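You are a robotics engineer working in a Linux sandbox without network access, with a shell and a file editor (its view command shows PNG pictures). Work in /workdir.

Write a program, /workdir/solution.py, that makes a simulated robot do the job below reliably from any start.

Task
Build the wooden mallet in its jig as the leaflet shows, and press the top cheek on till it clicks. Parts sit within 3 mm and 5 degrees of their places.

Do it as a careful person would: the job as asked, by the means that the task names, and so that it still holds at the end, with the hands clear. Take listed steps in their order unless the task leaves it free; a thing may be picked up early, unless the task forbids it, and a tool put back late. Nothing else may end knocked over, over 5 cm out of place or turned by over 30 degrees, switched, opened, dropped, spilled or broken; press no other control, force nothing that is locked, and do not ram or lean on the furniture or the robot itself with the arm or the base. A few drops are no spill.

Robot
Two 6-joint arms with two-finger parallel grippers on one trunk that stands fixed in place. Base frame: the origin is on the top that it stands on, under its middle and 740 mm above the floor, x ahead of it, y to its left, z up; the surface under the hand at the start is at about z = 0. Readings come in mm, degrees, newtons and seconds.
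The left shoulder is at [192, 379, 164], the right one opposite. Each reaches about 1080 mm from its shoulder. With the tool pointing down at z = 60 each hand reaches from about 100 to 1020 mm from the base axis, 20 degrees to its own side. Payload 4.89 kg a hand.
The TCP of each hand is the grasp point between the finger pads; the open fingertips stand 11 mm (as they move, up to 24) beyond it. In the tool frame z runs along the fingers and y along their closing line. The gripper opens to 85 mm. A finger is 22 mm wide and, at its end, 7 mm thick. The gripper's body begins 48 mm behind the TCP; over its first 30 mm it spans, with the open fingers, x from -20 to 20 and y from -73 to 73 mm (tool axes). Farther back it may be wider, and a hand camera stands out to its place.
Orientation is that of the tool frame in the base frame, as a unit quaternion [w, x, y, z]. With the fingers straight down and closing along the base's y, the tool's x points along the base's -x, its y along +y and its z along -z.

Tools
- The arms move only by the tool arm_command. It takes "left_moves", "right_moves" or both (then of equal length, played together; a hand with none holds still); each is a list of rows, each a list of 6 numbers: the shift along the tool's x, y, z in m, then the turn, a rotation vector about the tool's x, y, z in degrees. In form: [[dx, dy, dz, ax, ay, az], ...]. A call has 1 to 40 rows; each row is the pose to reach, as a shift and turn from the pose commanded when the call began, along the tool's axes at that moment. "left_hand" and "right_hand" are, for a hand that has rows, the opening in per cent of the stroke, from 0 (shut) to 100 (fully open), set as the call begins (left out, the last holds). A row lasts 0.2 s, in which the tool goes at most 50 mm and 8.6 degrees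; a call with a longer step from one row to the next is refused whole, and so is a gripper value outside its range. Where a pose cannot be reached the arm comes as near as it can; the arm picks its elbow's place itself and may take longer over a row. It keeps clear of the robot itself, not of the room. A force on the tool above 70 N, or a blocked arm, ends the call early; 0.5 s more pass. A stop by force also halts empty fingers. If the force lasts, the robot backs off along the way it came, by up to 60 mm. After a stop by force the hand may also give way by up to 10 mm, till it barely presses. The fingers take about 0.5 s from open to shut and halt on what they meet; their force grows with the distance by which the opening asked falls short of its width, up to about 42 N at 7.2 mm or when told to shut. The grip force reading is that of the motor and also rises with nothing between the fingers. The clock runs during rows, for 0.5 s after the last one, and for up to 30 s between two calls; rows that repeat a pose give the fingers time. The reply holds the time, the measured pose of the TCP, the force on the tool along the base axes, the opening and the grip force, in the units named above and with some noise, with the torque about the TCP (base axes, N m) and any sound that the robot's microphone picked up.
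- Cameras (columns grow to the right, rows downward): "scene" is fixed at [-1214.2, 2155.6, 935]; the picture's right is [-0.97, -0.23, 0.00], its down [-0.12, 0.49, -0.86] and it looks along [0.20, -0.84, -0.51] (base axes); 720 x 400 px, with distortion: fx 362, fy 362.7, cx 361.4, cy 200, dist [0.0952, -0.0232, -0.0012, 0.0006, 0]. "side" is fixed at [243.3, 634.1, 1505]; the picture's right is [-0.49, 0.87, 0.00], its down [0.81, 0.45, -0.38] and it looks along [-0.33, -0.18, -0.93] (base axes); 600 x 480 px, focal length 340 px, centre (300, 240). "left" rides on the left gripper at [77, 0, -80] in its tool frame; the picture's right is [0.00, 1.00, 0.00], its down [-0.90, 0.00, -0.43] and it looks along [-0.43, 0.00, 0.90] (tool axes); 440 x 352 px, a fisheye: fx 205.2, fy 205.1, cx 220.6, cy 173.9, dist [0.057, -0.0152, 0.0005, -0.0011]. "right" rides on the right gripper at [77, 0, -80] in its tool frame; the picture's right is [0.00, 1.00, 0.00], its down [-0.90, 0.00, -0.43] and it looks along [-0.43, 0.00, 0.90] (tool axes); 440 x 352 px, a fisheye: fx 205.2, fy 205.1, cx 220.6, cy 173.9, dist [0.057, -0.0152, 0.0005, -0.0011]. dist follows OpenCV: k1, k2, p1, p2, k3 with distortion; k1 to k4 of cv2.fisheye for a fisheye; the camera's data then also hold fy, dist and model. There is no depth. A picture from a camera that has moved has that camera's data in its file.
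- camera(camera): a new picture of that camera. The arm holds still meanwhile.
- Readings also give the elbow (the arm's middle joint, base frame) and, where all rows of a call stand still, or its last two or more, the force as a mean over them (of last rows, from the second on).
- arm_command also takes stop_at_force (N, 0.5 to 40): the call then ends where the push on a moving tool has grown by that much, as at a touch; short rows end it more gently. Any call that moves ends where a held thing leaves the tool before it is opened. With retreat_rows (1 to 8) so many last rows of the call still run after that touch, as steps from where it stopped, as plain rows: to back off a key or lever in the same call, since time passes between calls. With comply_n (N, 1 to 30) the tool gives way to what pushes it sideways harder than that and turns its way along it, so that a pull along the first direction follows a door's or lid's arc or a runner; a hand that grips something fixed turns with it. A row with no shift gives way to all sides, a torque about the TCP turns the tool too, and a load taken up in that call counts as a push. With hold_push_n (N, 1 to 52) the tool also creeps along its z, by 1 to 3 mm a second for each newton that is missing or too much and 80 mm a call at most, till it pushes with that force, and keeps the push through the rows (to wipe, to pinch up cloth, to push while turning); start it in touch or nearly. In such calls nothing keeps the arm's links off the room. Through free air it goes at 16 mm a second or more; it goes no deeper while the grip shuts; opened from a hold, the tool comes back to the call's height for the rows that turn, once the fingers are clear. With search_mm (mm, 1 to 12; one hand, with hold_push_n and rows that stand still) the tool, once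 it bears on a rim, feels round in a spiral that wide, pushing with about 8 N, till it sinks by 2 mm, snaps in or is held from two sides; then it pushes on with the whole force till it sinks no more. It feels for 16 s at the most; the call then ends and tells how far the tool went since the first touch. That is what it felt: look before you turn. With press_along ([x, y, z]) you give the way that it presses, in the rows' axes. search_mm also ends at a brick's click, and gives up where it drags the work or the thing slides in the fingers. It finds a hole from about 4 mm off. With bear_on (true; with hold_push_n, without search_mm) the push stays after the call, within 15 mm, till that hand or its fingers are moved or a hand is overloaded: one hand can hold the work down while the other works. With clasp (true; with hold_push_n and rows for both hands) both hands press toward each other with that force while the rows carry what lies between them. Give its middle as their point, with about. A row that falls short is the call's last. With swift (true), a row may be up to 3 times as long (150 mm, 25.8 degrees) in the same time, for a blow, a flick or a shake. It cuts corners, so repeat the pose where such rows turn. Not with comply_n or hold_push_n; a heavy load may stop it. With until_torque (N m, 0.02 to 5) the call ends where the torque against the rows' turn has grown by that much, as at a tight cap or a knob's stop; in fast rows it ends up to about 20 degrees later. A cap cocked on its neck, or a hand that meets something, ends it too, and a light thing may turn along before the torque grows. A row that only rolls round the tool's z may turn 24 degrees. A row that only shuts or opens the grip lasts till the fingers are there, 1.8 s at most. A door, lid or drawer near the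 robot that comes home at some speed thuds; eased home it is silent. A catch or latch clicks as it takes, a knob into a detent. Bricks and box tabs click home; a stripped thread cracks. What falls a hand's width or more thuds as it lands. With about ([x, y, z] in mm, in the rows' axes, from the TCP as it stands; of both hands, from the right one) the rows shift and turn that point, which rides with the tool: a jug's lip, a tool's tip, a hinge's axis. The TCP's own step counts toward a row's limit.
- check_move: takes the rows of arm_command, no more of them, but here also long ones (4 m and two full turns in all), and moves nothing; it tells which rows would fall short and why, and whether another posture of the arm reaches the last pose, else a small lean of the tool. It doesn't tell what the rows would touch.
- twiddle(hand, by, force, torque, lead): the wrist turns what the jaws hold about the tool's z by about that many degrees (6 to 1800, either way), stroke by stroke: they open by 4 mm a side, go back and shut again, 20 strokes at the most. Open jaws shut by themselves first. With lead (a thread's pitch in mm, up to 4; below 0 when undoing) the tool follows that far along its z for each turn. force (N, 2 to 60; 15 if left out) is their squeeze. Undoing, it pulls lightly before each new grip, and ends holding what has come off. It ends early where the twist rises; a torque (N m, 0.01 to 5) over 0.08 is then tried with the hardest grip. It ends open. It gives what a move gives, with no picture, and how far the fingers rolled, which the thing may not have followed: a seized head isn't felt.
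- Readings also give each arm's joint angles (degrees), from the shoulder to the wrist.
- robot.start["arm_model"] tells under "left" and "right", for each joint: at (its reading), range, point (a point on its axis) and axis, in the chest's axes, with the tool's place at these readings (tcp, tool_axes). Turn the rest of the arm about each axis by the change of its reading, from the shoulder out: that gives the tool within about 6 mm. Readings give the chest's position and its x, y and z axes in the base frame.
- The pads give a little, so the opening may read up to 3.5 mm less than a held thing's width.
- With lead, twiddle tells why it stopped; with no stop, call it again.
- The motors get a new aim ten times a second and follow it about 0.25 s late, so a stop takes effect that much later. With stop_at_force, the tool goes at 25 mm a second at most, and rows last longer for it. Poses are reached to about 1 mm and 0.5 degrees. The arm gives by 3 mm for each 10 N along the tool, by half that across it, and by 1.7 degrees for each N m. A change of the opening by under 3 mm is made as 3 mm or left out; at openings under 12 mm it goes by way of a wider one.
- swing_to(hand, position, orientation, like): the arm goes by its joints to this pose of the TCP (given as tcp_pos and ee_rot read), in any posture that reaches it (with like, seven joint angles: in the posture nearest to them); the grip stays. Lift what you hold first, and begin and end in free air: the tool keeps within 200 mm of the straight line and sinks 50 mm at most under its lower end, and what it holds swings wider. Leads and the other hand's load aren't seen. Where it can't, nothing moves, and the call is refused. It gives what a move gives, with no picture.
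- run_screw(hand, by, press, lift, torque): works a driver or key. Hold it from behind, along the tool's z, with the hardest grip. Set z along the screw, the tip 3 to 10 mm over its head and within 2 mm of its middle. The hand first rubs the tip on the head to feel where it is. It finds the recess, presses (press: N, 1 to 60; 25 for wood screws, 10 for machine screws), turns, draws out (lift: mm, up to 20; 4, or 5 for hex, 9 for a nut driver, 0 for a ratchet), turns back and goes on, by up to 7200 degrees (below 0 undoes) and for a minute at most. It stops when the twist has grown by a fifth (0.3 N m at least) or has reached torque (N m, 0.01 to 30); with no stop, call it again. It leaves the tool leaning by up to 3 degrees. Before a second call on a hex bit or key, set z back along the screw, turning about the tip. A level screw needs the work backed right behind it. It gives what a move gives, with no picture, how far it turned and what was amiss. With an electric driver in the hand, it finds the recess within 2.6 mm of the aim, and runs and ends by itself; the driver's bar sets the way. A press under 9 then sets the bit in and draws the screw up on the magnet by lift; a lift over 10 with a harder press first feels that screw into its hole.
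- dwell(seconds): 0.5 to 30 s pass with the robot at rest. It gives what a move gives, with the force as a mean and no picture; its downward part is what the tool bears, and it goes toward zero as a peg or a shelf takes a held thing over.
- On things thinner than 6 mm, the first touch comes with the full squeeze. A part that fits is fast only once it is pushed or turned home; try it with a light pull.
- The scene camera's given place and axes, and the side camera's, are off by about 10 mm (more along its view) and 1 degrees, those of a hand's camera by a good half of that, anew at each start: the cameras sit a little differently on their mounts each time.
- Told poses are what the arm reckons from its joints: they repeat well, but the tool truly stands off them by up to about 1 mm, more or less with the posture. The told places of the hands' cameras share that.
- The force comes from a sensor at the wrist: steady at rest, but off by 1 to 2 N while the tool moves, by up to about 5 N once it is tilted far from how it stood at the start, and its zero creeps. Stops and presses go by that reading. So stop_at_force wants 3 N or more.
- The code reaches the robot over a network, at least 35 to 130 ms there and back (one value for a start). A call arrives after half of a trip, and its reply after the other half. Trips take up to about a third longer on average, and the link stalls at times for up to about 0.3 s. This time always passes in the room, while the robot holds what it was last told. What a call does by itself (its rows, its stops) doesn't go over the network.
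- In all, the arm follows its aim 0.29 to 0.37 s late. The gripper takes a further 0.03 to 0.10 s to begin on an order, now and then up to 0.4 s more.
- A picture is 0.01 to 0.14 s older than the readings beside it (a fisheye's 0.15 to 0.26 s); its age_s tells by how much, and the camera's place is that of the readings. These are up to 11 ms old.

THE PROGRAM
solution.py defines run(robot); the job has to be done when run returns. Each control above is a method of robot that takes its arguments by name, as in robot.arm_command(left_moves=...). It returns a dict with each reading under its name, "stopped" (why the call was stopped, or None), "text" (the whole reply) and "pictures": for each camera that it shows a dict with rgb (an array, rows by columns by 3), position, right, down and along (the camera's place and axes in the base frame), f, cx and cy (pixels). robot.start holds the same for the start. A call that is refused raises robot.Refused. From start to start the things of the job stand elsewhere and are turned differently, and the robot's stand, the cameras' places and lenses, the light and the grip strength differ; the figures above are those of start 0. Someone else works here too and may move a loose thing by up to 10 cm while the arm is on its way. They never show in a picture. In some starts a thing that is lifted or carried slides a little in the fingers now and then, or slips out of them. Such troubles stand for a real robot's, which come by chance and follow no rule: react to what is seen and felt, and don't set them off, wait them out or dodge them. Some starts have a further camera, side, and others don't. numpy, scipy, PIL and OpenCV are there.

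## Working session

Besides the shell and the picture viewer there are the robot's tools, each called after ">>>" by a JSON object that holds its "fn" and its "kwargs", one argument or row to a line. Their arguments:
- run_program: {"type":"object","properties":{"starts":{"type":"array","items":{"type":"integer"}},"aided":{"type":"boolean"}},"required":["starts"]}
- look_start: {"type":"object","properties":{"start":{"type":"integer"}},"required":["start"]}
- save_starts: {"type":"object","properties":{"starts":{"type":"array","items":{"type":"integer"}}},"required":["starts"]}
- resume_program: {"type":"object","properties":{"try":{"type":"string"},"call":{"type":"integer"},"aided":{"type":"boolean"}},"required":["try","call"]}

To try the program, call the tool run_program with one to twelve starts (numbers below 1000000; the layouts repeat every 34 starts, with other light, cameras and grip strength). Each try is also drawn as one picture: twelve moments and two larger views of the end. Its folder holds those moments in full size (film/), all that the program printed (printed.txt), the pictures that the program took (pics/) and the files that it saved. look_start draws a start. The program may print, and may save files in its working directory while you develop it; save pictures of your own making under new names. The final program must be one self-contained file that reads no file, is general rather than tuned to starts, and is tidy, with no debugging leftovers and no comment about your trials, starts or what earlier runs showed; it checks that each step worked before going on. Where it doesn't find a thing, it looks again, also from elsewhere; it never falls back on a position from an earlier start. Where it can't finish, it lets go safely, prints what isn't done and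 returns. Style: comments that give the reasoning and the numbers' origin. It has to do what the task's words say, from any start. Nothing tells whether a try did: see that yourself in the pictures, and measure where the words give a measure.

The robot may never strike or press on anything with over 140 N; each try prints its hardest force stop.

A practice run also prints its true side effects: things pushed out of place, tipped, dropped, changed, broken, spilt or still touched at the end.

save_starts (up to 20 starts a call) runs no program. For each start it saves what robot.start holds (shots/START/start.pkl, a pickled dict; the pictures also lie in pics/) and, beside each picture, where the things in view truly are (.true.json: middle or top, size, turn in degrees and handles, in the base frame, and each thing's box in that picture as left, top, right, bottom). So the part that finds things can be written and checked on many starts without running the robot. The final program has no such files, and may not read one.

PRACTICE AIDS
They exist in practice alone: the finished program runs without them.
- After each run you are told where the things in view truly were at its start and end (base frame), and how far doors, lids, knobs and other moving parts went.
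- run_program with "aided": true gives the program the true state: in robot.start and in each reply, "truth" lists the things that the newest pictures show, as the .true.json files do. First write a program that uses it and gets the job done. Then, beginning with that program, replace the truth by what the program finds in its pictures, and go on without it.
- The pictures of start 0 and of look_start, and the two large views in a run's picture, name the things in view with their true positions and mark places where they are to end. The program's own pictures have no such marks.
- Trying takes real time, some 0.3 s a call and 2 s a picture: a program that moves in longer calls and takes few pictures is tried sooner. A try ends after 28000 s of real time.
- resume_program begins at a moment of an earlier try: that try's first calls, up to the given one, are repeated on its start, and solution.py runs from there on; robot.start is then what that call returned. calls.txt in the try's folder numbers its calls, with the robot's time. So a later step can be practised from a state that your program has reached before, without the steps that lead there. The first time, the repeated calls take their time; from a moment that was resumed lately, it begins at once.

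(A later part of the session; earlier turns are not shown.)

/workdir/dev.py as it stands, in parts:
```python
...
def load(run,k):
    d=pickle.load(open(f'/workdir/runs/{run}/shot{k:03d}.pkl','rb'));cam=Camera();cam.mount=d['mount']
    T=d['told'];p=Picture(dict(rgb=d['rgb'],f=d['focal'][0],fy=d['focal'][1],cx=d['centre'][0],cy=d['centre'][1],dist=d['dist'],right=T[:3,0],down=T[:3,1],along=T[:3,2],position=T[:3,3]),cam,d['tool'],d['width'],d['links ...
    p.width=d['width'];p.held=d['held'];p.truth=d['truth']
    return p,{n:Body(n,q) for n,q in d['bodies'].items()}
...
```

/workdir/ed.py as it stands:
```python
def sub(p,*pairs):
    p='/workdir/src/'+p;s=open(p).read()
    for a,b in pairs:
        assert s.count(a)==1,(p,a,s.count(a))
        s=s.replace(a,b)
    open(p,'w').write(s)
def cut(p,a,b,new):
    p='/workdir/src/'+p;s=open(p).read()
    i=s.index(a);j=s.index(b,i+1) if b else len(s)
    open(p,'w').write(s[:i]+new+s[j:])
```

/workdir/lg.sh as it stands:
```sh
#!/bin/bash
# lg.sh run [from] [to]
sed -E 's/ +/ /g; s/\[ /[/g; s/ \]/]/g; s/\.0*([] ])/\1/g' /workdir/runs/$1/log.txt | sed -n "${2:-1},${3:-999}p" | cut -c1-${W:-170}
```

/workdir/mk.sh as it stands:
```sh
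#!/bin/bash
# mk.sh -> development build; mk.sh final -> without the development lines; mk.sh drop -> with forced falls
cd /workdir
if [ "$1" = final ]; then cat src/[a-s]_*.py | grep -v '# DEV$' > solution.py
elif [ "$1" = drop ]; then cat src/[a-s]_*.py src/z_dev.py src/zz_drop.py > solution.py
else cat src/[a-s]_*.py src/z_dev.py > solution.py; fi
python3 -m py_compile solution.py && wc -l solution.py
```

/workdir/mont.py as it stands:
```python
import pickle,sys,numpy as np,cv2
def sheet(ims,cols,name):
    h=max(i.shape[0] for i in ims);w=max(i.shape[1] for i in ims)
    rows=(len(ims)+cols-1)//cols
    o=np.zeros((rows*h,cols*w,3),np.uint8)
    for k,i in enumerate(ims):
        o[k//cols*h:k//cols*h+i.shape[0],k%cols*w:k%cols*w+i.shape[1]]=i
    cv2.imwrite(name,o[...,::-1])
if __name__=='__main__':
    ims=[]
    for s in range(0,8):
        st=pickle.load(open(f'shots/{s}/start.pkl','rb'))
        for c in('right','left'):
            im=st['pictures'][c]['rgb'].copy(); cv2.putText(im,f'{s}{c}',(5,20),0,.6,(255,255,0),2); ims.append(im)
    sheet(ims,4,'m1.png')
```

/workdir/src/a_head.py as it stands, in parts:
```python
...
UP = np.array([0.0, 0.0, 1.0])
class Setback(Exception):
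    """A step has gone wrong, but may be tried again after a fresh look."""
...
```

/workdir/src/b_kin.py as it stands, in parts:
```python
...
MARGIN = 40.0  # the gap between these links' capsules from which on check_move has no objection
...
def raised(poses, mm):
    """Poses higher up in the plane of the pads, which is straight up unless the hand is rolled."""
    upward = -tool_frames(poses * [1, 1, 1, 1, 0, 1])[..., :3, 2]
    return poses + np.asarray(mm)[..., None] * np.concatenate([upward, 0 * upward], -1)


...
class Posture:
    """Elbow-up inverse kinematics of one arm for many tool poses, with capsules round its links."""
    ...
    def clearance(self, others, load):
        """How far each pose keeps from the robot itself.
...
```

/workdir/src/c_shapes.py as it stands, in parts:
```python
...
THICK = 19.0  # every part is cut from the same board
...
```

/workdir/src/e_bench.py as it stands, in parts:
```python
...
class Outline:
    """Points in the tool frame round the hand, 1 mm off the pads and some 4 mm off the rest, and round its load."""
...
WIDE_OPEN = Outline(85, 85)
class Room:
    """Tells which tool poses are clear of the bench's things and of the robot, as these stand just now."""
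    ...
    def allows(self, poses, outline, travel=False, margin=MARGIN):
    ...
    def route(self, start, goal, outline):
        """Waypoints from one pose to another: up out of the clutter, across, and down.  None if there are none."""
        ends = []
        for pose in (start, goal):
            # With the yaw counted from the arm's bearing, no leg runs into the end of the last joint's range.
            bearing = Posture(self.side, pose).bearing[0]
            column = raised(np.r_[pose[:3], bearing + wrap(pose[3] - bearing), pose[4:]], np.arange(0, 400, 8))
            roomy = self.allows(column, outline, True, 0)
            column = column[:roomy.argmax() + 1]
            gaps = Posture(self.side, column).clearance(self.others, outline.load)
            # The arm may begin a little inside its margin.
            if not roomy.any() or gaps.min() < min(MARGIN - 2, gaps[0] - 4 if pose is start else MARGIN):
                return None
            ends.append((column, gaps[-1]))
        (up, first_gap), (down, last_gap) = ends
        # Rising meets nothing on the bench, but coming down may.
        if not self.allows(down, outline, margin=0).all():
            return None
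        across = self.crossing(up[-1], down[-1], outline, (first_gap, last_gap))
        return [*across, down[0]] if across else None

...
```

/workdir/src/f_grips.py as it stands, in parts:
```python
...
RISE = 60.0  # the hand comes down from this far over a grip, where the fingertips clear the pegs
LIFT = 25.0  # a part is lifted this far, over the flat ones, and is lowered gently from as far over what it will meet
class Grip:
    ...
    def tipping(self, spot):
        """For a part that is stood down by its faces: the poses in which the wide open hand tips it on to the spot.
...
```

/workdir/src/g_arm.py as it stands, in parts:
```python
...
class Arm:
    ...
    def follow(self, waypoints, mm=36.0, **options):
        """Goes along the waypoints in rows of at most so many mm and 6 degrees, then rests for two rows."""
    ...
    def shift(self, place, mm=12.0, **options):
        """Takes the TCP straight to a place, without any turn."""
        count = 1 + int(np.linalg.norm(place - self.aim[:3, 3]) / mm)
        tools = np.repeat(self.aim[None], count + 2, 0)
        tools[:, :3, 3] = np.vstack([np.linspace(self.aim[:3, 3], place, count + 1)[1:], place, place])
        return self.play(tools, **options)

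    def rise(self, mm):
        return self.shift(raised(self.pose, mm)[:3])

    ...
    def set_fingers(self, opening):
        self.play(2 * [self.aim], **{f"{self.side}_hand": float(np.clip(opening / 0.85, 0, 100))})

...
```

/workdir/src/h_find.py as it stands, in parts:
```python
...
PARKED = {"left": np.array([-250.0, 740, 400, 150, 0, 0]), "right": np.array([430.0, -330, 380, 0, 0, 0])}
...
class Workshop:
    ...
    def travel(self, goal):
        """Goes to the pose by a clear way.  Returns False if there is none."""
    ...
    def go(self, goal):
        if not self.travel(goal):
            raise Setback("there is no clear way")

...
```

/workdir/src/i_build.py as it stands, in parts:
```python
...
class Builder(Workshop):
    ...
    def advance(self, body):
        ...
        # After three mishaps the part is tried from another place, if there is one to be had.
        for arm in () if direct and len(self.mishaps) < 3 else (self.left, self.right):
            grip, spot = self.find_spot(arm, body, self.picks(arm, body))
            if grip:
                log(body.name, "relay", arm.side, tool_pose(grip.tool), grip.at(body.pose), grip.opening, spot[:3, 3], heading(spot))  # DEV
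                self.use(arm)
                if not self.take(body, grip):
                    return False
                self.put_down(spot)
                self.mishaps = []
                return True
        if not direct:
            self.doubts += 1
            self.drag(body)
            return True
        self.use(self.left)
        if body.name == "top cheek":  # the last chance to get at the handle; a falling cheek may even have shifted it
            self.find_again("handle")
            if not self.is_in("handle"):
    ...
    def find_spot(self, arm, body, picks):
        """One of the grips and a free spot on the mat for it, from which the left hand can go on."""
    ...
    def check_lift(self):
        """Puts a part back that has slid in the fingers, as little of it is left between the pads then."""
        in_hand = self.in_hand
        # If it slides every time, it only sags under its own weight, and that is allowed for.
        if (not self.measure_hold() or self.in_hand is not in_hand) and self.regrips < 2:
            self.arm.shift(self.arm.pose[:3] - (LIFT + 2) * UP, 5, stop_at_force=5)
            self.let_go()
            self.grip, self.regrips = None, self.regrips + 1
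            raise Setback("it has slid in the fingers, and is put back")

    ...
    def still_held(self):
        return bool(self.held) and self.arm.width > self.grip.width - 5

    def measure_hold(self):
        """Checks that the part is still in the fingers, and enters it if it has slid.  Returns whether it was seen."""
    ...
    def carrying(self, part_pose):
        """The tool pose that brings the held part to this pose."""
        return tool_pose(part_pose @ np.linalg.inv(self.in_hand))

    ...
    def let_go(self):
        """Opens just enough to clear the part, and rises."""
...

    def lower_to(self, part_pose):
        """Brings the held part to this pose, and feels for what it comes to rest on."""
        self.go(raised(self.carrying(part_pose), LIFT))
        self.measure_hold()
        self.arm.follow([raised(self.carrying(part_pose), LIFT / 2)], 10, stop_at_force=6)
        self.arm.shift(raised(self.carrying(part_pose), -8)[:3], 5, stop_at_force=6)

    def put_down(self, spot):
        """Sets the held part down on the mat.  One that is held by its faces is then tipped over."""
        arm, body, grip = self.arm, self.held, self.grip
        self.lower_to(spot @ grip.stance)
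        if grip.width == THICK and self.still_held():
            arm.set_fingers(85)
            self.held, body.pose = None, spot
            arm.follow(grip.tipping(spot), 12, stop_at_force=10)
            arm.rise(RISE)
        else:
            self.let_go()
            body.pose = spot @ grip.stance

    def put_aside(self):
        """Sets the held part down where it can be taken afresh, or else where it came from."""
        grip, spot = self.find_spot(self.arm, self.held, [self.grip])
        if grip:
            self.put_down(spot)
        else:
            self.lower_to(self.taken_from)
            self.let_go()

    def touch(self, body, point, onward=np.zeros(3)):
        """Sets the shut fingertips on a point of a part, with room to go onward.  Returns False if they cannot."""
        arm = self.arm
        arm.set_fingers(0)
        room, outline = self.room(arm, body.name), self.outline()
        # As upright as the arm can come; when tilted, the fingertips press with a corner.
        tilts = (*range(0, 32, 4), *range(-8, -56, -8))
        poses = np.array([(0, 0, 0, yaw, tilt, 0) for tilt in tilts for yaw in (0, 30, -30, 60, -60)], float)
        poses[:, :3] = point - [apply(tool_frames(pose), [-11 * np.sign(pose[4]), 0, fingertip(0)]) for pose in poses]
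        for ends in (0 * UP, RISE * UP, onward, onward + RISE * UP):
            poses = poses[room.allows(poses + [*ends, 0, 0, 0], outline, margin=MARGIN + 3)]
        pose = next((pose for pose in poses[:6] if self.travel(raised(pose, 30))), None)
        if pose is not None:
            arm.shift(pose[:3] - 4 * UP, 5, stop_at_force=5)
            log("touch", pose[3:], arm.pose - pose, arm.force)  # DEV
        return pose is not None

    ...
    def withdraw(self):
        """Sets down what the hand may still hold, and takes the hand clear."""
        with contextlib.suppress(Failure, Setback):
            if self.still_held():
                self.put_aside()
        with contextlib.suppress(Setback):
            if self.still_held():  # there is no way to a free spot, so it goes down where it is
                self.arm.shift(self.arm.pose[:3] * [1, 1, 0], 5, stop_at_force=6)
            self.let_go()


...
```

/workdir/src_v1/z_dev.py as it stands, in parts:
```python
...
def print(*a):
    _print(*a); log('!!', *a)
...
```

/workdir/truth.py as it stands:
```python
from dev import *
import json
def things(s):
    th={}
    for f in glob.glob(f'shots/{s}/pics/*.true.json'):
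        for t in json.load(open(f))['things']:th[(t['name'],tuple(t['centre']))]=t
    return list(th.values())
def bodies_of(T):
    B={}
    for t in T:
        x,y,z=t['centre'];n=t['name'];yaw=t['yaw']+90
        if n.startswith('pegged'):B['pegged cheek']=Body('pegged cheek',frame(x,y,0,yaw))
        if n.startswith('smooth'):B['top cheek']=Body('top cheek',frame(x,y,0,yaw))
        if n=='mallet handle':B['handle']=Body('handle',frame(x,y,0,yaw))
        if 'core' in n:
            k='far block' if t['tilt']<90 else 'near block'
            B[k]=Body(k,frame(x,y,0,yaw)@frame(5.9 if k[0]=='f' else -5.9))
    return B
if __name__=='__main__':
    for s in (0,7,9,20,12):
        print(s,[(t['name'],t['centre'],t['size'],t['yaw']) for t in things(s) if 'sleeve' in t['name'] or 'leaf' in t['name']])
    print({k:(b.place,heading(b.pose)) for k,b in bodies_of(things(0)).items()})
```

>>> {"fn": "run_program", "kwargs": {
  "starts": [140,143,145,148,150,152,157,162],
  "aided": true
}}

```text
start 140: the program ran to its end; ended at 558 s after 273 calls; force stops 0; side effects: none; picture: runs/028_start140/film.png
truly, at the start (base frame, mm): pegged mallet cheek middle [180.0, 693.0, 25.0], turned 84.0 degrees; mallet core block middle [349.0, 700.0, 10.0], turned -116.0 degrees; mallet core block middle [315.0, 216.0, 10.0], turned -62.0 degrees; mallet handle middle [402.0, 471.0, 9.0], turned -94.0 degrees; smooth mallet cheek middle [79.0, 270.0, 10.0], turned -126.0 degrees; mallet leaflet middle [560.0, 452.0, 133.0], turned -91.0 degrees; new sanding sleeve middle [260.0, 75.0, 38.0], turned -90.0 degrees; spindle knob middle [290.0, -245.0, 166.0], turned -90.0 degrees; drum washer middle [290.0, -245.0, 149.0], turned -90.0 degrees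; sander leaflet middle [599.0, -245.0, 133.0], turned -90.0 degrees; worn sanding sleeve middle [290.0, -245.0, 106.0], turned -90.0 degrees; spindle sanding machine middle [291.0, -245.0, 85.0], turned -90.0 degrees
truly, at the end (base frame, mm): pegged mallet cheek middle [273.0, 565.0, 37.0], turned -90.0 degrees; mallet core block middle [312.0, 565.0, 41.0], turned -90.0 degrees; mallet core block middle [233.0, 565.0, 41.0], turned -90.0 degrees; mallet handle middle [271.0, 456.0, 40.0], turned -91.0 degrees; smooth mallet cheek middle [80.0, 271.0, 10.0], turned -126.0 degrees; new sanding sleeve middle [260.0, 75.0, 38.0], turned -90.0 degrees; spindle knob middle [290.0, -245.0, 166.0], turned -90.0 degrees; drum washer middle [290.0, -245.0, 149.0], turned -90.0 degrees; worn sanding sleeve middle [290.0, -245.0, 106.0], turned -90.0 degrees; sander leaflet middle [599.0, -245.0, 133.0], turned -90.0 degrees; spindle sanding machine middle [291.0, -245.0, 85.0], turned -90.0 degrees
top cheek: there is no clear way
top cheek: there is no clear way
top cheek: there is no clear way
top cheek: there is no clear way
top cheek: there is no clear way
top cheek: there is no clear way
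top cheek: there is no clear way
top cheek: there is no clear way
top cheek: there is no clear way
top cheek: there is no clear way
top cheek: there is no clear way
top cheek: there is no clear way
top cheek: there is no clear way
top cheek: there is no clear way
top cheek: there is no clear way
top cheek: there is no clear way
top cheek: there is no clear way
top cheek: there is no clear way
Not done: the top cheek would not go in.  Parts not built in: top cheek.

start 143: the program ran to its end; ended at 1095 s after 516 calls; force stops 0; side effects: none; picture: runs/028_start143/film.png
truly, at the start (base frame, mm): pegged mallet cheek middle [284.0, 414.0, 25.0], turned -32.0 degrees; mallet core block middle [405.0, 451.0, 10.0], turned 107.0 degrees; mallet core block middle [350.0, -46.0, 10.0], turned -92.0 degrees; mallet handle middle [408.0, 236.0, 9.0], turned -92.0 degrees; smooth mallet cheek middle [197.0, -91.0, 10.0], turned 121.0 degrees; mallet leaflet middle [599.0, 263.0, 133.0], turned -84.0 degrees; label feeder middle [301.0, 1000.0, 38.0], turned -90.0 degrees; new sanding sleeve middle [260.0, -225.0, 38.0], turned -90.0 degrees
truly, at the end (base frame, mm): pegged mallet cheek middle [273.0, 265.0, 37.0], turned 90.0 degrees; mallet core block middle [312.0, 266.0, 41.0], turned -90.0 degrees; mallet core block middle [234.0, 265.0, 41.0], turned -89.0 degrees; mallet handle middle [273.0, 152.0, 40.0], turned -90.0 degrees; smooth mallet cheek middle [273.0, 265.0, 60.0], turned 90.0 degrees; mallet leaflet middle [599.0, 263.0, 133.0], turned -84.0 degrees; spindle knob middle [290.0, -545.0, 166.0], turned -90.0 degrees; drum washer middle [290.0, -545.0, 149.0], turned -90.0 degrees; worn sanding sleeve middle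 [290.0, -545.0, 106.0], turned -90.0 degrees; new sanding sleeve middle [260.0, -225.0, 38.0], turned -90.0 degrees; sander leaflet middle [599.0, -545.0, 133.0], turned -90.0 degrees; spindle sanding machine middle [291.0, -545.0, 85.0], turned -90.0 degrees
pegged cheek: it is not where it was
handle: it did not come up
The mallet is built, and its top cheek has clicked.

start 145: the program ran to its end; ended at 929 s after 453 calls; force stops 0; side effects: none; picture: runs/028_start145/film.png
truly, at the start (base frame, mm): pegged mallet cheek middle [390.0, 476.0, 25.0], turned 173.0 degrees; mallet core block middle [187.0, 358.0, 10.0], turned -89.0 degrees; mallet core block middle [430.0, -73.0, 10.0], turned -87.0 degrees; mallet handle middle [415.0, 154.0, 9.0], turned -93.0 degrees; smooth mallet cheek middle [223.0, -81.0, 10.0], turned 169.0 degrees; mallet leaflet middle [621.0, 237.0, 133.0], turned -87.0 degrees; label feeder middle [301.0, 1000.0, 38.0], turned -90.0 degrees
truly, at the end (base frame, mm): pegged mallet cheek middle [273.0, 265.0, 37.0], turned 90.0 degrees; mallet core block middle [312.0, 265.0, 41.0], turned -89.0 degrees; mallet core block middle [233.0, 265.0, 41.0], turned -90.0 degrees; mallet handle middle [273.0, 152.0, 40.0], turned -90.0 degrees; smooth mallet cheek middle [273.0, 265.0, 60.0], turned -90.0 degrees; mallet leaflet middle [621.0, 237.0, 133.0], turned -87.0 degrees; spindle knob middle [290.0, -545.0, 166.0], turned -90.0 degrees; drum washer middle [290.0, -545.0, 149.0], turned -90.0 degrees; worn sanding sleeve middle [290.0, -545.0, 106.0], turned -90.0 degrees; new sanding sleeve middle [260.0, -225.0, 38.0], turned -90.0 degrees; sander leaflet middle [599.0, -545.0, 133.0],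 turned -90.0 degrees; spindle sanding machine middle [291.0, -545.0, 85.0], turned -90.0 degrees
The mallet is built, and its top cheek has clicked.

start 148: the program ran to its end; ended at 791 s after 383 calls; force stops 0; side effects: none; picture: runs/028_start148/film.png
truly, at the start (base frame, mm): pegged mallet cheek middle [231.0, 587.0, 25.0], turned 30.0 degrees; mallet core block middle [354.0, 547.0, 10.0], turned -90.0 degrees; mallet core block middle [421.0, 2.0, 10.0], turned -115.0 degrees; mallet handle middle [421.0, 246.0, 9.0], turned 71.0 degrees; smooth mallet cheek middle [274.0, -5.0, 10.0], turned 68.0 degrees; mallet leaflet middle [627.0, 191.0, 133.0], turned -89.0 degrees; label feeder middle [301.0, 1100.0, 38.0], turned -90.0 degrees; new sanding sleeve middle [260.0, -125.0, 38.0], turned -90.0 degrees
truly, at the end (base frame, mm): pegged mallet cheek middle [273.0, 366.0, 37.0], turned 90.0 degrees; mallet core block middle [312.0, 366.0, 41.0], turned -90.0 degrees; mallet core block middle [233.0, 366.0, 41.0], turned -90.0 degrees; mallet handle middle [272.0, 252.0, 40.0], turned -90.0 degrees; smooth mallet cheek middle [273.0, 366.0, 60.0], turned 90.0 degrees; spindle knob middle [290.0, -445.0, 166.0], turned -90.0 degrees; drum washer middle [290.0, -445.0, 149.0], turned -90.0 degrees; worn sanding sleeve middle [290.0, -445.0, 106.0], turned -90.0 degrees; mallet leaflet middle [627.0, 191.0, 133.0], turned -89.0 degrees; sander leaflet middle [599.0, -445.0, 133.0], turned -90.0 degrees; spindle sanding machine middle [291.0, -445.0, 85.0], turned -90.0 degrees; new sanding sleeve middle [260.0, -125.0, 38.0], turned -90.0 degrees
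The mallet is built, and its top cheek has clicked.

start 150: the program ran to its end; ended at 803 s after 393 calls; force stops 0; side effects: none; picture: runs/028_start150/film.png
truly, at the start (base frame, mm): pegged mallet cheek middle [211.0, 806.0, 25.0], turned -122.0 degrees; mallet core block middle [184.0, 666.0, 10.0], turned -169.0 degrees; mallet core block middle [472.0, 236.0, 10.0], turned -115.0 degrees; mallet handle middle [405.0, 494.0, 9.0], turned -92.0 degrees; smooth mallet cheek middle [148.0, 171.0, 10.0], turned -90.0 degrees; spindle knob middle [290.0, -245.0, 166.0], turned -90.0 degrees; new sanding sleeve middle [260.0, 75.0, 38.0], turned -90.0 degrees; drum washer middle [290.0, -245.0, 149.0], turned -90.0 degrees; worn sanding sleeve middle [290.0, -245.0, 106.0], turned -90.0 degrees; mallet leaflet middle [556.0, 507.0, 133.0], turned -92.0 degrees; spindle sanding machine middle [291.0, -245.0, 85.0], turned -90.0 degrees; sander leaflet middle [599.0, -245.0, 133.0], turned -90.0 degrees
truly, at the end (base frame, mm): pegged mallet cheek middle [272.0, 565.0, 37.0], turned -90.0 degrees; mallet core block middle [312.0, 565.0, 41.0], turned -90.0 degrees; mallet core block middle [233.0, 565.0, 41.0], turned -90.0 degrees; mallet handle middle [273.0, 452.0, 40.0], turned -90.0 degrees; smooth mallet cheek middle [272.0, 565.0, 60.0], turned -90.0 degrees; spindle knob middle [290.0, -245.0, 166.0], turned -90.0 degrees; drum washer middle [290.0, -245.0, 149.0], turned -90.0 degrees; mallet leaflet middle [557.0, 507.0, 133.0], turned -91.0 degrees; worn sanding sleeve middle [290.0, -245.0, 106.0], turned -90.0 degrees; sander leaflet middle [599.0, -245.0, 133.0], turned -90.0 degrees; spindle sanding machine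 middle [291.0, -245.0, 85.0], turned -90.0 degrees
The mallet is built, and its top cheek has clicked.

start 152: the program ran to its end; ended at 739 s after 369 calls; force stops 0; side effects: none; picture: runs/028_start152/film.png
truly, at the start (base frame, mm): pegged mallet cheek middle [209.0, 628.0, 25.0], turned 170.0 degrees; mallet core block middle [489.0, 635.0, 10.0], turned 153.0 degrees; mallet core block middle [393.0, 86.0, 10.0], turned -96.0 degrees; mallet handle middle [401.0, 373.0, 9.0], turned -92.0 degrees; smooth mallet cheek middle [233.0, 109.0, 10.0], turned -23.0 degrees; new sanding sleeve middle [260.0, -25.0, 38.0], turned -90.0 degrees; label feeder middle [301.0, 1200.0, 38.0], turned -90.0 degrees; mallet leaflet middle [573.0, 342.0, 133.0], turned -81.0 degrees; spindle knob middle [290.0, -345.0, 166.0], turned -90.0 degrees; drum washer middle [290.0, -345.0, 149.0], turned -90.0 degrees
truly, at the end (base frame, mm): pegged mallet cheek middle [272.0, 466.0, 37.0], turned 90.0 degrees; mallet core block middle [311.0, 465.0, 41.0], turned -90.0 degrees; mallet core block middle [233.0, 465.0, 41.0], turned -90.0 degrees; mallet handle middle [271.0, 353.0, 40.0], turned -90.0 degrees; smooth mallet cheek middle [272.0, 466.0, 60.0], turned 90.0 degrees; spindle knob middle [290.0, -345.0, 166.0], turned -90.0 degrees; drum washer middle [290.0, -345.0, 149.0], turned -90.0 degrees; mallet leaflet middle [573.0, 342.0, 133.0], turned -81.0 degrees; worn sanding sleeve middle [290.0, -345.0, 106.0], turned -90.0 degrees; sander leaflet middle [599.0, -345.0, 133.0], turned -90.0 degrees; spindle sanding machine middle [291.0, -345.0, 85.0], turned -90.0 degrees
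handle: the arm did not get to its goal (stopped in row 4 (left hand): the held thing left the tool; the commanded pose is now the measured one)
The mallet is built, and its top cheek has clicked.

start 157: the program ran to its end; ended at 897 s after 424 calls; force stops 0; side effects: none; picture: runs/028_start157/film.png
truly, at the start (base frame, mm): pegged mallet cheek middle [239.0, 529.0, 25.0], turned 11.0 degrees; mallet core block middle [435.0, 498.0, 10.0], turned 82.0 degrees; mallet core block middle [412.0, 12.0, 10.0], turned -67.0 degrees; mallet handle middle [424.0, 237.0, 9.0], turned -83.0 degrees; smooth mallet cheek middle [180.0, 21.0, 10.0], turned -119.0 degrees; mallet leaflet middle [605.0, 233.0, 133.0], turned -83.0 degrees; new sanding sleeve middle [260.0, -125.0, 38.0], turned -90.0 degrees; label feeder middle [301.0, 1100.0, 38.0], turned -90.0 degrees
truly, at the end (base frame, mm): pegged mallet cheek middle [272.0, 365.0, 37.0], turned -90.0 degrees; mallet core block middle [312.0, 364.0, 41.0], turned -89.0 degrees; mallet core block middle [233.0, 364.0, 41.0], turned -90.0 degrees; mallet handle middle [271.0, 251.0, 40.0], turned -90.0 degrees; smooth mallet cheek middle [272.0, 365.0, 60.0], turned 90.0 degrees; spindle knob middle [290.0, -445.0, 166.0], turned -90.0 degrees; drum washer middle [290.0, -445.0, 149.0], turned -90.0 degrees; worn sanding sleeve middle [290.0, -445.0, 106.0], turned -90.0 degrees; mallet leaflet middle [605.0, 233.0, 133.0], turned -83.0 degrees; sander leaflet middle [599.0, -445.0, 133.0], turned -90.0 degrees; spindle sanding machine middle [291.0, -445.0, 85.0], turned -90.0 degrees; new sanding sleeve middle [260.0, -125.0, 38.0], turned -90.0 degrees
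The mallet is built, and its top cheek has clicked.

start 162: the program ran to its end; ended at 956 s after 459 calls; force stops 0; side effects: none; picture: runs/028_start162/film.png
truly, at the start (base frame, mm): pegged mallet cheek middle [256.0, 748.0, 25.0], turned -88.0 degrees; mallet core block middle [392.0, 704.0, 10.0], turned -177.0 degrees; mallet core block middle [270.0, 154.0, 10.0], turned -98.0 degrees; mallet handle middle [412.0, 454.0, 9.0], turned -87.0 degrees; smooth mallet cheek middle [112.0, 247.0, 10.0], turned 110.0 degrees; mallet leaflet middle [564.0, 420.0, 133.0], turned -87.0 degrees; new sanding sleeve middle [260.0, 75.0, 38.0], turned -90.0 degrees; spindle knob middle [290.0, -245.0, 166.0], turned -90.0 degrees; drum washer middle [290.0, -245.0, 149.0], turned -90.0 degrees; sander leaflet middle [599.0, -245.0, 133.0], turned -90.0 degrees; worn sanding sleeve middle [290.0, -245.0, 106.0], turned -90.0 degrees; spindle sanding machine middle [291.0, -245.0, 85.0], turned -90.0 degrees
truly, at the end (base frame, mm): pegged mallet cheek middle [273.0, 566.0, 37.0], turned -90.0 degrees; mallet core block middle [312.0, 566.0, 41.0], turned -90.0 degrees; mallet core block middle [233.0, 566.0, 41.0], turned -90.0 degrees; mallet handle middle [272.0, 452.0, 40.0], turned -90.0 degrees; smooth mallet cheek middle [273.0, 566.0, 60.0], turned -90.0 degrees; spindle knob middle [290.0, -245.0, 166.0], turned -90.0 degrees; drum washer middle [290.0, -245.0, 149.0], turned -90.0 degrees; worn sanding sleeve middle [290.0, -245.0, 106.0], turned -90.0 degrees; mallet leaflet middle [564.0, 420.0, 133.0], turned -87.0 degrees; sander leaflet middle [599.0, -245.0, 133.0], turned -90.0 degrees; spindle sanding machine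 middle [291.0, -245.0, 85.0], turned -90.0 degrees
top cheek: it did not come up
top cheek: the arm did not get to its goal (stopped in row 24 (right hand): the held thing left the tool; the commanded pose is now the measured one)
top cheek: the arm did not get to its goal (stopped in row 7 (left hand): the held thing left the tool; the commanded pose is now the measured one)
The mallet is built, and its top cheek has clicked.
```

```bash
cd /workdir && W=170 ./lg.sh 028_start140 | grep -n "" | sed -n '/misfit top cheek/,$p' | head -40;  W=170 ./lg.sh 028_start140 | grep -B14 -m1 'no clear' | head -8
```

```text
 no way [109.2 249.3 51 -35.73 29.65 -0.19] [442.84 376.06 130 -20.88 6.27 0]
 no way [109.2 249.3 51 -35.73 29.65 -0.19] [303.01 568.99 160 14.46 16.61 0]
 no way [109.2 249.3 51 -35.73 29.65 -0.19] [384.78 692.84 130 21.25 23.28 0]
 no way [109.2 249.3 51 -35.73 29.65 -0.19] [306.32 657.01 130 -39.62 36.44 0]
 no way [109.2 249.3 51 -35.73 29.65 -0.19] [250.82 637.72 130 -13 14.62 0]
 no way [109.2 249.3 51 -35.73 29.65 -0.19] [375.25 680.53 130 19.58 29.81 0]
 no way [109.2 249.3 51 -35.73 29.65 -0.19] [317.38 274.12 130 -62.29 29.1 0]
 no way [109.2 249.3 51 -35.73 29.65 -0.19] [324.84 338.43 137.2 -87.81 32.94 0]
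```

```bash
cd /workdir && W=170 ./lg.sh 028_start140 | grep -v "no way \[109.2 249.3 51" | tail -42 | head -30;  W=170 ./lg.sh 028_start140 | tail -5
```

```text
[68][69][70] wide 0.91 [416.18 524.07 9.5] 0.0
 found 0.91 [416.18 524.07 -0] 5.28 0 true [-0.2 -0 -0.5] tilt 180
 misfit handle [143.48 72.39 -30.99 -0.01 -0 5.34]
handle direct [0 8.92 29.2 90 30 0] 42.85
[71] mark far block 0.96 [318.05 564.53 31] -0.28
 mark near block 0.92 [227.81 565.12 31] 0.01
[72] over 0.94 [0.55 0.01 -0 0 0 0.06]
 gripped -0.05 [0.1 0.1 0] [0.11 0.09 -0.3 0.11 -0.22 0.02]
[73] fresh 0.9 true [0 -0.2 -0.5] tilt 180
[74] hold 0.95 [-0.04 -1.22 -0.79 0.45 0 0.02] true [-0.8 0 -0.3] tilt 180
 way [416 533 62 95 30 0] [389 503 94 99 24 0] [272 461 104 90 30 0] [272 461 104 90 30 0]
[75] hold 0.88 [0.43 -5.47 -3.74 -1.81 0.01 0.07] SLID true [-0.9 3.2 0.6] tilt 177
[76] hold 0.94 [-0.09 0.5 -0.36 -0.41 -0.01 -0.04] true [-0.9 3.5 1.1] tilt 178
 down [-0.09 0.13 -1.48] [0.02 0.43 -0.04]
[77][78] again 0.9 2
 found 0.9 [272.08 455.9 31] -0.56 0 true [-1.1 0.1 -0.5] tilt 180
 misfit handle [-0.55 4.06 0.01 -0.01 -0 -0.5]
[79][80] again 0.98 2
 found 0.98 [79.57 270.9 0] 144.39 0 true [-0.1 1.1 0.5] tilt 0
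[81] over 0.97 [0.04 0.26 0 0 -0 -0.04]
 gripped 0 [-1.1 -0.2 1.1] [-0.22 0.14 0.48 -0.03 0.17 -0.09]
[82] fresh 0.91 true [0.5 0.4 0.5] tilt 0
harness there is no clear way
!! top cheek: there is no clear way
!! top cheek: there is no clear way
!! top cheek: there is no clear way
!! top cheek: there is no clear way
!! top cheek: there is no clear way
!! top cheek: there is no clear way
!! top cheek: there is no clear way
!! top cheek: there is no clear way
 no way [109.2 249.3 51 -35.73 29.65 -0.19] [108.99 248.99 51.3 -35.75 30.17 -0.09]
!! top cheek: there is no clear way
!! Not done: the top cheek would not go in Parts not built in: top cheek.
 no way [109.2 249.3 51 -35.73 29.65 -0.19] [108.99 248.99 51.3 -35.75 30.17 -0.09]
```

```bash
cd /workdir && cat > /tmp/a.py <<'E'
from dev import *
run='028_start140'
p,B=load(run,82)
cl=np.load(f'runs/{run}/clutter.npy').astype(np.float32)
b=B.pop('top cheek')
room=Room('left',cl,list(B.values()),Posture('right',PARKED['right']).links)
pose=np.array([109.2,249.3,51,-35.73,29.65,-0.19])
for o in (Outline(58,58,b.shape,np.linalg.inv(p.tool)@b.pose),WIDE_OPEN):
    col=raised(pose,np.arange(0,120,8))
    print(Posture('left',col).clearance(room.others,o.load).round());print(room.allows(col,o,True,0).astype(int))
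    print(room.route(pose,np.array([303.01,568.99,160,14.46,16.61,0]),o))
    print(room.route(raised(pose,35),np.array([303.01,568.99,160,14.46,16.61,0]),o))
E
./py /tmp/a.py
```

```text
[ 45.  46.  47.  47.  47.  43.  35.  28.  20.  13.   6.  -1.  -7. -12. -16.]
[0 0 0 0 0 0 0 0 0 0 0 0 0 0 0]
None
None
[45. 46. 47. 50. 52. 55. 59. 63. 67. 69. 66. 65. 63. 62. 62.]
[1 1 1 1 1 1 1 1 1 1 1 1 1 1 1]
[array([109.2 , 249.3 ,  51.  , -35.73,  29.65,  -0.19]), array([179.14, 275.27, 117.42, -16.49,  26.38,  -0.15]), array([303.01, 568.99, 160.  ,  14.46,  16.61,   0.  ]), array([303.01, 568.99, 160.  ,  14.46,  16.61,   0.  ])]
[array([109.27, 249.39,  86.  , -35.73,  29.65,  -0.19]), array([152.43, 283.3 , 109.05, -19.75,  32.39,  -0.16]), array([267.41, 427.77, 154.25,   7.  ,  20.16,  -0.06]), array([303.01, 568.99, 160.  ,  14.46,  16.61,   0.  ]), array([303.01, 568.99, 160.  ,  14.46,  16.61,   0.  ])]
```

```bash
cd /workdir && cat > /tmp/e.py <<'E'
from ed import *
cut('i_build.py','    def lower_to(self, part_pose):','    def touch(self','''    def lower_to(self, part_pose):
        """Brings the held part to this pose, and feels for what it rests on.  Returns False if there is no way."""
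        if not self.travel(raised(self.carrying(part_pose), LIFT)):
            return False
        self.measure_hold()
        self.arm.follow([raised(self.carrying(part_pose), LIFT / 2)], 10, stop_at_force=6)
        self.arm.shift(raised(self.carrying(part_pose), -8)[:3], 5, stop_at_force=6)
        return True

    def put_down(self, spot):
        """Sets the held part down on the mat, and tips it over if it is held by its faces.

        Returns False if there is no way to the spot.
        """
        arm, body, grip = self.arm, self.held, self.grip
        if not self.lower_to(spot @ grip.stance):
            return False
        if grip.width == THICK and self.still_held():
            arm.set_fingers(85)
            self.held, body.pose = None, spot
            arm.follow(grip.tipping(spot), 12, stop_at_force=10)
            arm.rise(RISE)
        else:
            self.let_go()
            body.pose = spot @ grip.stance
        return True

    def put_here(self):
        """Lowers what the hand holds on to whatever is under it, and lets go."""
        if self.still_held():
            self.arm.shift(self.arm.pose[:3] * [1, 1, 0], 5, stop_at_force=5)
        self.let_go()

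    def put_aside(self):
        """Sets the held part down where it can be taken afresh, or else where it came from, or else right here."""
        grip, spot = self.find_spot(self.arm, self.held, [self.grip])
        if grip and self.put_down(spot):
            return
        if self.lower_to(self.taken_from):
            self.let_go()
        else:
            self.put_here()

''')
sub('i_build.py',
('''                self.put_down(spot)
                self.mishaps = []
''','''                if not self.put_down(spot):
                    raise Setback("there is no clear way")
                self.mishaps = []
'''),
('''        with contextlib.suppress(Failure, Setback):
''','''        with contextlib.suppress(Setback):
'''),
('''            if self.still_held():  # there is no way to a free spot, so it goes down where it is
                self.arm.shift(self.arm.pose[:3] * [1, 1, 0], 5, stop_at_force=6)
            self.let_go()
''','''            self.put_here()
'''),
('''            self.arm.shift(self.arm.pose[:3] - (LIFT + 2) * UP, 5, stop_at_force=5)
            self.let_go()
''','''            self.arm.shift(self.arm.pose[:3] - (LIFT + 2) * UP, 5, stop_at_force=5)
            self.let_go()
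'''))
sub('e_bench.py',
('''            # The arm may begin a little inside its margin.
            if not roomy.any() or gaps.min() < min(MARGIN - 2, gaps[0] - 4 if pose is start else MARGIN):
''','''            # The way out may go a little inside the margin, so that the arm can leave wherever it could come.
            if not roomy.any() or gaps.min() < (min(MARGIN, gaps[0]) - 4 if pose is start else MARGIN - 2):
'''))
E
./py /tmp/e.py && ./mk.sh drop && time ./py t5.py 2>&1 | tail -40 | cut -c1-200
```

```text
2006 solution.py
multiprocessing.pool.RemoteTraceback: 
"""
Traceback (most recent call last):
  File "/workdir/t5.py", line 34, in plan
    try:b.advance(b.bodies[n])
        ~~~~~~~~~^^^^^^^^^^^^^
  File "<string>", line 1593, in advance
  File "<string>", line 1420, in find_again
AttributeError: 'FakeArm' object has no attribute 'set_fingers'
"""

The above exception was the direct cause of the following exception:

Traceback (most recent call last):
  File "/workdir/t5.py", line 43, in <module>
    for r in p.imap(plan,range(34)):print(r,flush=True)
             ~~~~~~^^^^^^^^^^^^^^^^
AttributeError: 'FakeArm' object has no attribute 'set_fingers'
real	0m5.504s
user	0m10.042s
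sys	0m0.348s
```

```bash
cd /workdir && grep -n "align_handle" t5.py | cut -c1-200; sed -i 's/^\(\s*\)try:b.advance(b.bodies\[n\])/\1b.find_again=lambda n:None;b.align_handle=lambda *a:None;b.is_in=lambda n:True\n&/' t5.py && ./py t5.py 2>&1 | grep -c . ; ./py t5.py 2>&1 | grep -i "fail\|error" | cut -c1-220
```

```text
36
6 565 >t15S FAIL | t15 | t15 | t30 | t15 | 4s
9 265 t15 | >t36S FAIL | t15 | t25 | t15 | 3s
10 565 t15 | t15 | t15 | t30 | >t0 FAIL | 4s
AttributeError: 'FakeArm' object has no attribute 'set_fingers'
AttributeError: 'FakeArm' object has no attribute 'set_fingers'
```

>>> {"fn": "run_program", "kwargs": {
  "starts": [140,141,146,151,154,156],
  "aided": true
}}

```text
start 140: the program ran to its end; ended at 1137 s after 550 calls; force stops 0; side effects: none; picture: runs/029_start140/film.png
truly, at the start (base frame, mm): pegged mallet cheek middle [180.0, 693.0, 25.0], turned 84.0 degrees; mallet core block middle [349.0, 700.0, 10.0], turned -116.0 degrees; mallet core block middle [315.0, 216.0, 10.0], turned -62.0 degrees; mallet handle middle [402.0, 471.0, 9.0], turned -94.0 degrees; smooth mallet cheek middle [79.0, 270.0, 10.0], turned -126.0 degrees; mallet leaflet middle [560.0, 452.0, 133.0], turned -91.0 degrees; new sanding sleeve middle [260.0, 75.0, 38.0], turned -90.0 degrees; spindle knob middle [290.0, -245.0, 166.0], turned -90.0 degrees; drum washer middle [290.0, -245.0, 149.0], turned -90.0 degrees; sander leaflet middle [599.0, -245.0, 133.0], turned -90.0 degrees; worn sanding sleeve middle [290.0, -245.0, 106.0], turned -90.0 degrees; spindle sanding machine middle [291.0, -245.0, 85.0], turned -90.0 degrees
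truly, at the end (base frame, mm): pegged mallet cheek middle [272.0, 565.0, 37.0], turned -90.0 degrees; mallet core block middle [312.0, 565.0, 41.0], turned -91.0 degrees; mallet core block middle [233.0, 565.0, 41.0], turned -90.0 degrees; mallet handle middle [272.0, 453.0, 40.0], turned -90.0 degrees; smooth mallet cheek middle [272.0, 565.0, 60.0], turned -90.0 degrees; spindle knob middle [290.0, -245.0, 166.0], turned -90.0 degrees; drum washer middle [290.0, -245.0, 149.0], turned -90.0 degrees; mallet leaflet middle [561.0, 452.0, 133.0], turned -91.0 degrees; worn sanding sleeve middle [290.0, -245.0, 106.0], turned -90.0 degrees; sander leaflet middle [599.0, -245.0, 133.0], turned -90.0 degrees; spindle sanding machine middle [291.0, -245.0, 85.0], turned -90.0 degrees
handle: it did not come up
top cheek: it did not come up
The mallet is built, and its top cheek has clicked.

start 141: the program ran to its end; ended at 909 s after 451 calls; force stops 0; side effects: none; picture: runs/029_start141/film.png
truly, at the start (base frame, mm): pegged mallet cheek middle [63.0, 638.0, 25.0], turned 97.0 degrees; mallet core block middle [325.0, 735.0, 10.0], turned -59.0 degrees; mallet core block middle [417.0, 224.0, 10.0], turned -118.0 degrees; mallet handle middle [438.0, 450.0, 9.0], turned -94.0 degrees; smooth mallet cheek middle [293.0, 210.0, 10.0], turned 13.0 degrees; new sanding sleeve middle [260.0, 75.0, 38.0], turned -90.0 degrees; spindle knob middle [290.0, -245.0, 166.0], turned -90.0 degrees; drum washer middle [290.0, -245.0, 149.0], turned -90.0 degrees; sander leaflet middle [599.0, -245.0, 133.0], turned -90.0 degrees; mallet leaflet middle [592.0, 408.0, 133.0], turned -91.0 degrees; worn sanding sleeve middle [290.0, -245.0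, 106.0], turned -90.0 degrees; spindle sanding machine middle [291.0, -245.0, 85.0], turned -90.0 degrees
truly, at the end (base frame, mm): pegged mallet cheek middle [273.0, 566.0, 37.0], turned 90.0 degrees; mallet core block middle [312.0, 566.0, 41.0], turned -89.0 degrees; mallet handle middle [272.0, 452.0, 40.0], turned -90.0 degrees; smooth mallet cheek middle [273.0, 566.0, 60.0], turned 90.0 degrees; spindle knob middle [290.0, -245.0, 166.0], turned -90.0 degrees; drum washer middle [290.0, -245.0, 149.0], turned -90.0 degrees; worn sanding sleeve middle [290.0, -245.0, 106.0], turned -90.0 degrees; mallet leaflet middle [592.0, 408.0, 133.0], turned -91.0 degrees; sander leaflet middle [599.0, -245.0, 133.0], turned -90.0 degrees; spindle sanding machine middle [291.0, -245.0, 85.0], turned -90.0 degrees
The mallet is built, and its top cheek has clicked.

start 146: the program ran to its end; ended at 1127 s after 516 calls; force stops 0; side effects: none; picture: runs/029_start146/film.png
truly, at the start (base frame, mm): pegged mallet cheek middle [127.0, 694.0, 25.0], turned -118.0 degrees; mallet core block middle [282.0, 721.0, 10.0], turned 77.0 degrees; mallet core block middle [363.0, 216.0, 10.0], turned -117.0 degrees; mallet handle middle [398.0, 467.0, 9.0], turned -84.0 degrees; smooth mallet cheek middle [102.0, 252.0, 10.0], turned 132.0 degrees; new sanding sleeve middle [260.0, 75.0, 38.0], turned -90.0 degrees; spindle knob middle [290.0, -245.0, 166.0], turned -90.0 degrees; sander leaflet middle [599.0, -245.0, 133.0], turned -90.0 degrees; drum washer middle [290.0, -245.0, 149.0], turned -90.0 degrees; worn sanding sleeve middle [290.0, -245.0, 106.0], turned -90.0 degrees; spindle sanding machine middle [291.0, -245.0, 85.0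], turned -90.0 degrees
truly, at the end (base frame, mm): pegged mallet cheek middle [273.0, 565.0, 37.0], turned 90.0 degrees; mallet core block middle [312.0, 565.0, 41.0], turned -90.0 degrees; mallet core block middle [233.0, 565.0, 41.0], turned -90.0 degrees; mallet handle middle [273.0, 452.0, 40.0], turned -90.0 degrees; smooth mallet cheek middle [273.0, 565.0, 60.0], turned -90.0 degrees; mallet leaflet middle [584.0, 475.0, 133.0], turned -96.0 degrees; spindle knob middle [290.0, -245.0, 166.0], turned -90.0 degrees; drum washer middle [290.0, -245.0, 149.0], turned -90.0 degrees; worn sanding sleeve middle [290.0, -245.0, 106.0], turned -90.0 degrees; sander leaflet middle [599.0, -245.0, 133.0], turned -90.0 degrees; spindle sanding machine middle [291.0, -245.0, 85.0], turned -90.0 degrees
handle: the arm did not get to its goal (stopped in row 3 (left hand): the held thing left the tool; the commanded pose is now the measured one)
top cheek: the fingers shut to 0 mm
The mallet is built, and its top cheek has clicked.

start 151: the program ran to its end; ended at 818 s after 395 calls; force stops 0; side effects: none; picture: runs/029_start151/film.png
truly, at the start (base frame, mm): pegged mallet cheek middle [86.0, 621.0, 25.0], turned 52.0 degrees; mallet core block middle [381.0, 683.0, 10.0], turned -18.0 degrees; mallet core block middle [287.0, 218.0, 10.0], turned -128.0 degrees; mallet handle middle [417.0, 441.0, 9.0], turned 81.0 degrees; smooth mallet cheek middle [102.0, 194.0, 10.0], turned -45.0 degrees; spindle knob middle [290.0, -245.0, 166.0], turned -90.0 degrees; new sanding sleeve middle [260.0, 75.0, 38.0], turned -90.0 degrees; drum washer middle [290.0, -245.0, 149.0], turned -90.0 degrees; worn sanding sleeve middle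 [290.0, -245.0, 106.0], turned -90.0 degrees; spindle sanding machine middle [291.0, -245.0, 85.0], turned -90.0 degrees; sander leaflet middle [599.0, -245.0, 133.0], turned -90.0 degrees
truly, at the end (base frame, mm): pegged mallet cheek middle [273.0, 566.0, 37.0], turned -90.0 degrees; mallet core block middle [312.0, 566.0, 41.0], turned -90.0 degrees; mallet core block middle [233.0, 566.0, 41.0], turned -90.0 degrees; mallet handle middle [272.0, 453.0, 40.0], turned -90.0 degrees; smooth mallet cheek middle [273.0, 566.0, 60.0], turned -90.0 degrees; spindle knob middle [290.0, -245.0, 166.0], turned -90.0 degrees; drum washer middle [290.0, -245.0, 149.0], turned -90.0 degrees; mallet leaflet middle [596.0, 505.0, 133.0], turned -94.0 degrees; worn sanding sleeve middle [290.0, -245.0, 106.0], turned -90.0 degrees; sander leaflet middle [599.0, -245.0, 133.0], turned -90.0 degrees; spindle sanding machine middle [291.0, -245.0, 85.0], turned -90.0 degrees
The mallet is built, and its top cheek has clicked.

start 154: the program ran to its end; ended at 770 s after 379 calls; force stops 0; side effects: none; picture: runs/029_start154/film.png
truly, at the start (base frame, mm): pegged mallet cheek middle [88.0, 697.0, 25.0], turned -154.0 degrees; mallet core block middle [296.0, 841.0, 10.0], turned 88.0 degrees; mallet core block middle [322.0, 162.0, 10.0], turned -95.0 degrees; mallet handle middle [401.0, 542.0, 9.0], turned -94.0 degrees; smooth mallet cheek middle [84.0, 223.0, 10.0], turned 180.0 degrees; new sanding sleeve middle [260.0, 75.0, 38.0], turned -90.0 degrees; spindle knob middle [290.0, -245.0, 166.0], turned -90.0 degrees; drum washer middle [290.0, -245.0, 149.0], turned -90.0 degrees; worn sanding sleeve middle [290.0, -245.0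, 106.0], turned -90.0 degrees; spindle sanding machine middle [291.0, -245.0, 85.0], turned -90.0 degrees; mallet leaflet middle [592.0, 363.0, 133.0], turned -97.0 degrees; sander leaflet middle [599.0, -245.0, 133.0], turned -90.0 degrees
truly, at the end (base frame, mm): pegged mallet cheek middle [273.0, 566.0, 37.0], turned 90.0 degrees; mallet core block middle [312.0, 566.0, 41.0], turned -90.0 degrees; mallet core block middle [234.0, 566.0, 41.0], turned -90.0 degrees; mallet handle middle [273.0, 453.0, 40.0], turned -90.0 degrees; smooth mallet cheek middle [273.0, 566.0, 60.0], turned 90.0 degrees; spindle knob middle [290.0, -245.0, 166.0], turned -90.0 degrees; drum washer middle [290.0, -245.0, 149.0], turned -90.0 degrees; worn sanding sleeve middle [290.0, -245.0, 106.0], turned -90.0 degrees; sander leaflet middle [599.0, -245.0, 133.0], turned -90.0 degrees; spindle sanding machine middle [291.0, -245.0, 85.0], turned -90.0 degrees; mallet leaflet middle [592.0, 363.0, 133.0], turned -97.0 degrees
The mallet is built, and its top cheek has clicked.

start 156: the program ran to its end; ended at 1363 s after 675 calls; force stops 0; side effects: none; picture: runs/029_start156/film.png
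truly, at the start (base frame, mm): pegged mallet cheek middle [121.0, 226.0, 25.0], turned 89.0 degrees; mallet core block middle [427.0, 354.0, 10.0], turned -44.0 degrees; mallet core block middle [406.0, -99.0, 10.0], turned -75.0 degrees; mallet handle middle [426.0, 133.0, 9.0], turned -105.0 degrees; smooth mallet cheek middle [196.0, -110.0, 10.0], turned 24.0 degrees; mallet leaflet middle [609.0, 221.0, 133.0], turned -86.0 degrees
truly, at the end (base frame, mm): pegged mallet cheek middle [273.0, 265.0, 37.0], turned 90.0 degrees; mallet core block middle [312.0, 265.0, 41.0], turned -90.0 degrees; mallet core block middle [233.0, 265.0, 41.0], turned -90.0 degrees; mallet handle middle [273.0, 153.0, 40.0], turned -90.0 degrees; smooth mallet cheek middle [273.0, 265.0, 60.0], turned 90.0 degrees; mallet leaflet middle [610.0, 221.0, 133.0], turned -86.0 degrees; spindle knob middle [290.0, -545.0, 166.0], turned -90.0 degrees; drum washer middle [290.0, -545.0, 149.0], turned -90.0 degrees; worn sanding sleeve middle [290.0, -545.0, 106.0], turned -90.0 degrees; new sanding sleeve middle [260.0, -225.0, 38.0], turned -90.0 degrees; sander leaflet middle [599.0, -545.0, 133.0], turned -90.0 degrees; spindle sanding machine middle [291.0, -545.0, 85.0], turned -90.0 degrees
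pegged cheek: it did not come up
near block: it did not come up
near block: the arm did not get to its goal (stopped in row 6 (left hand): the held thing left the tool; the commanded pose is now the measured one)
near block: it did not come up
The mallet is built, and its top cheek has clicked.
```

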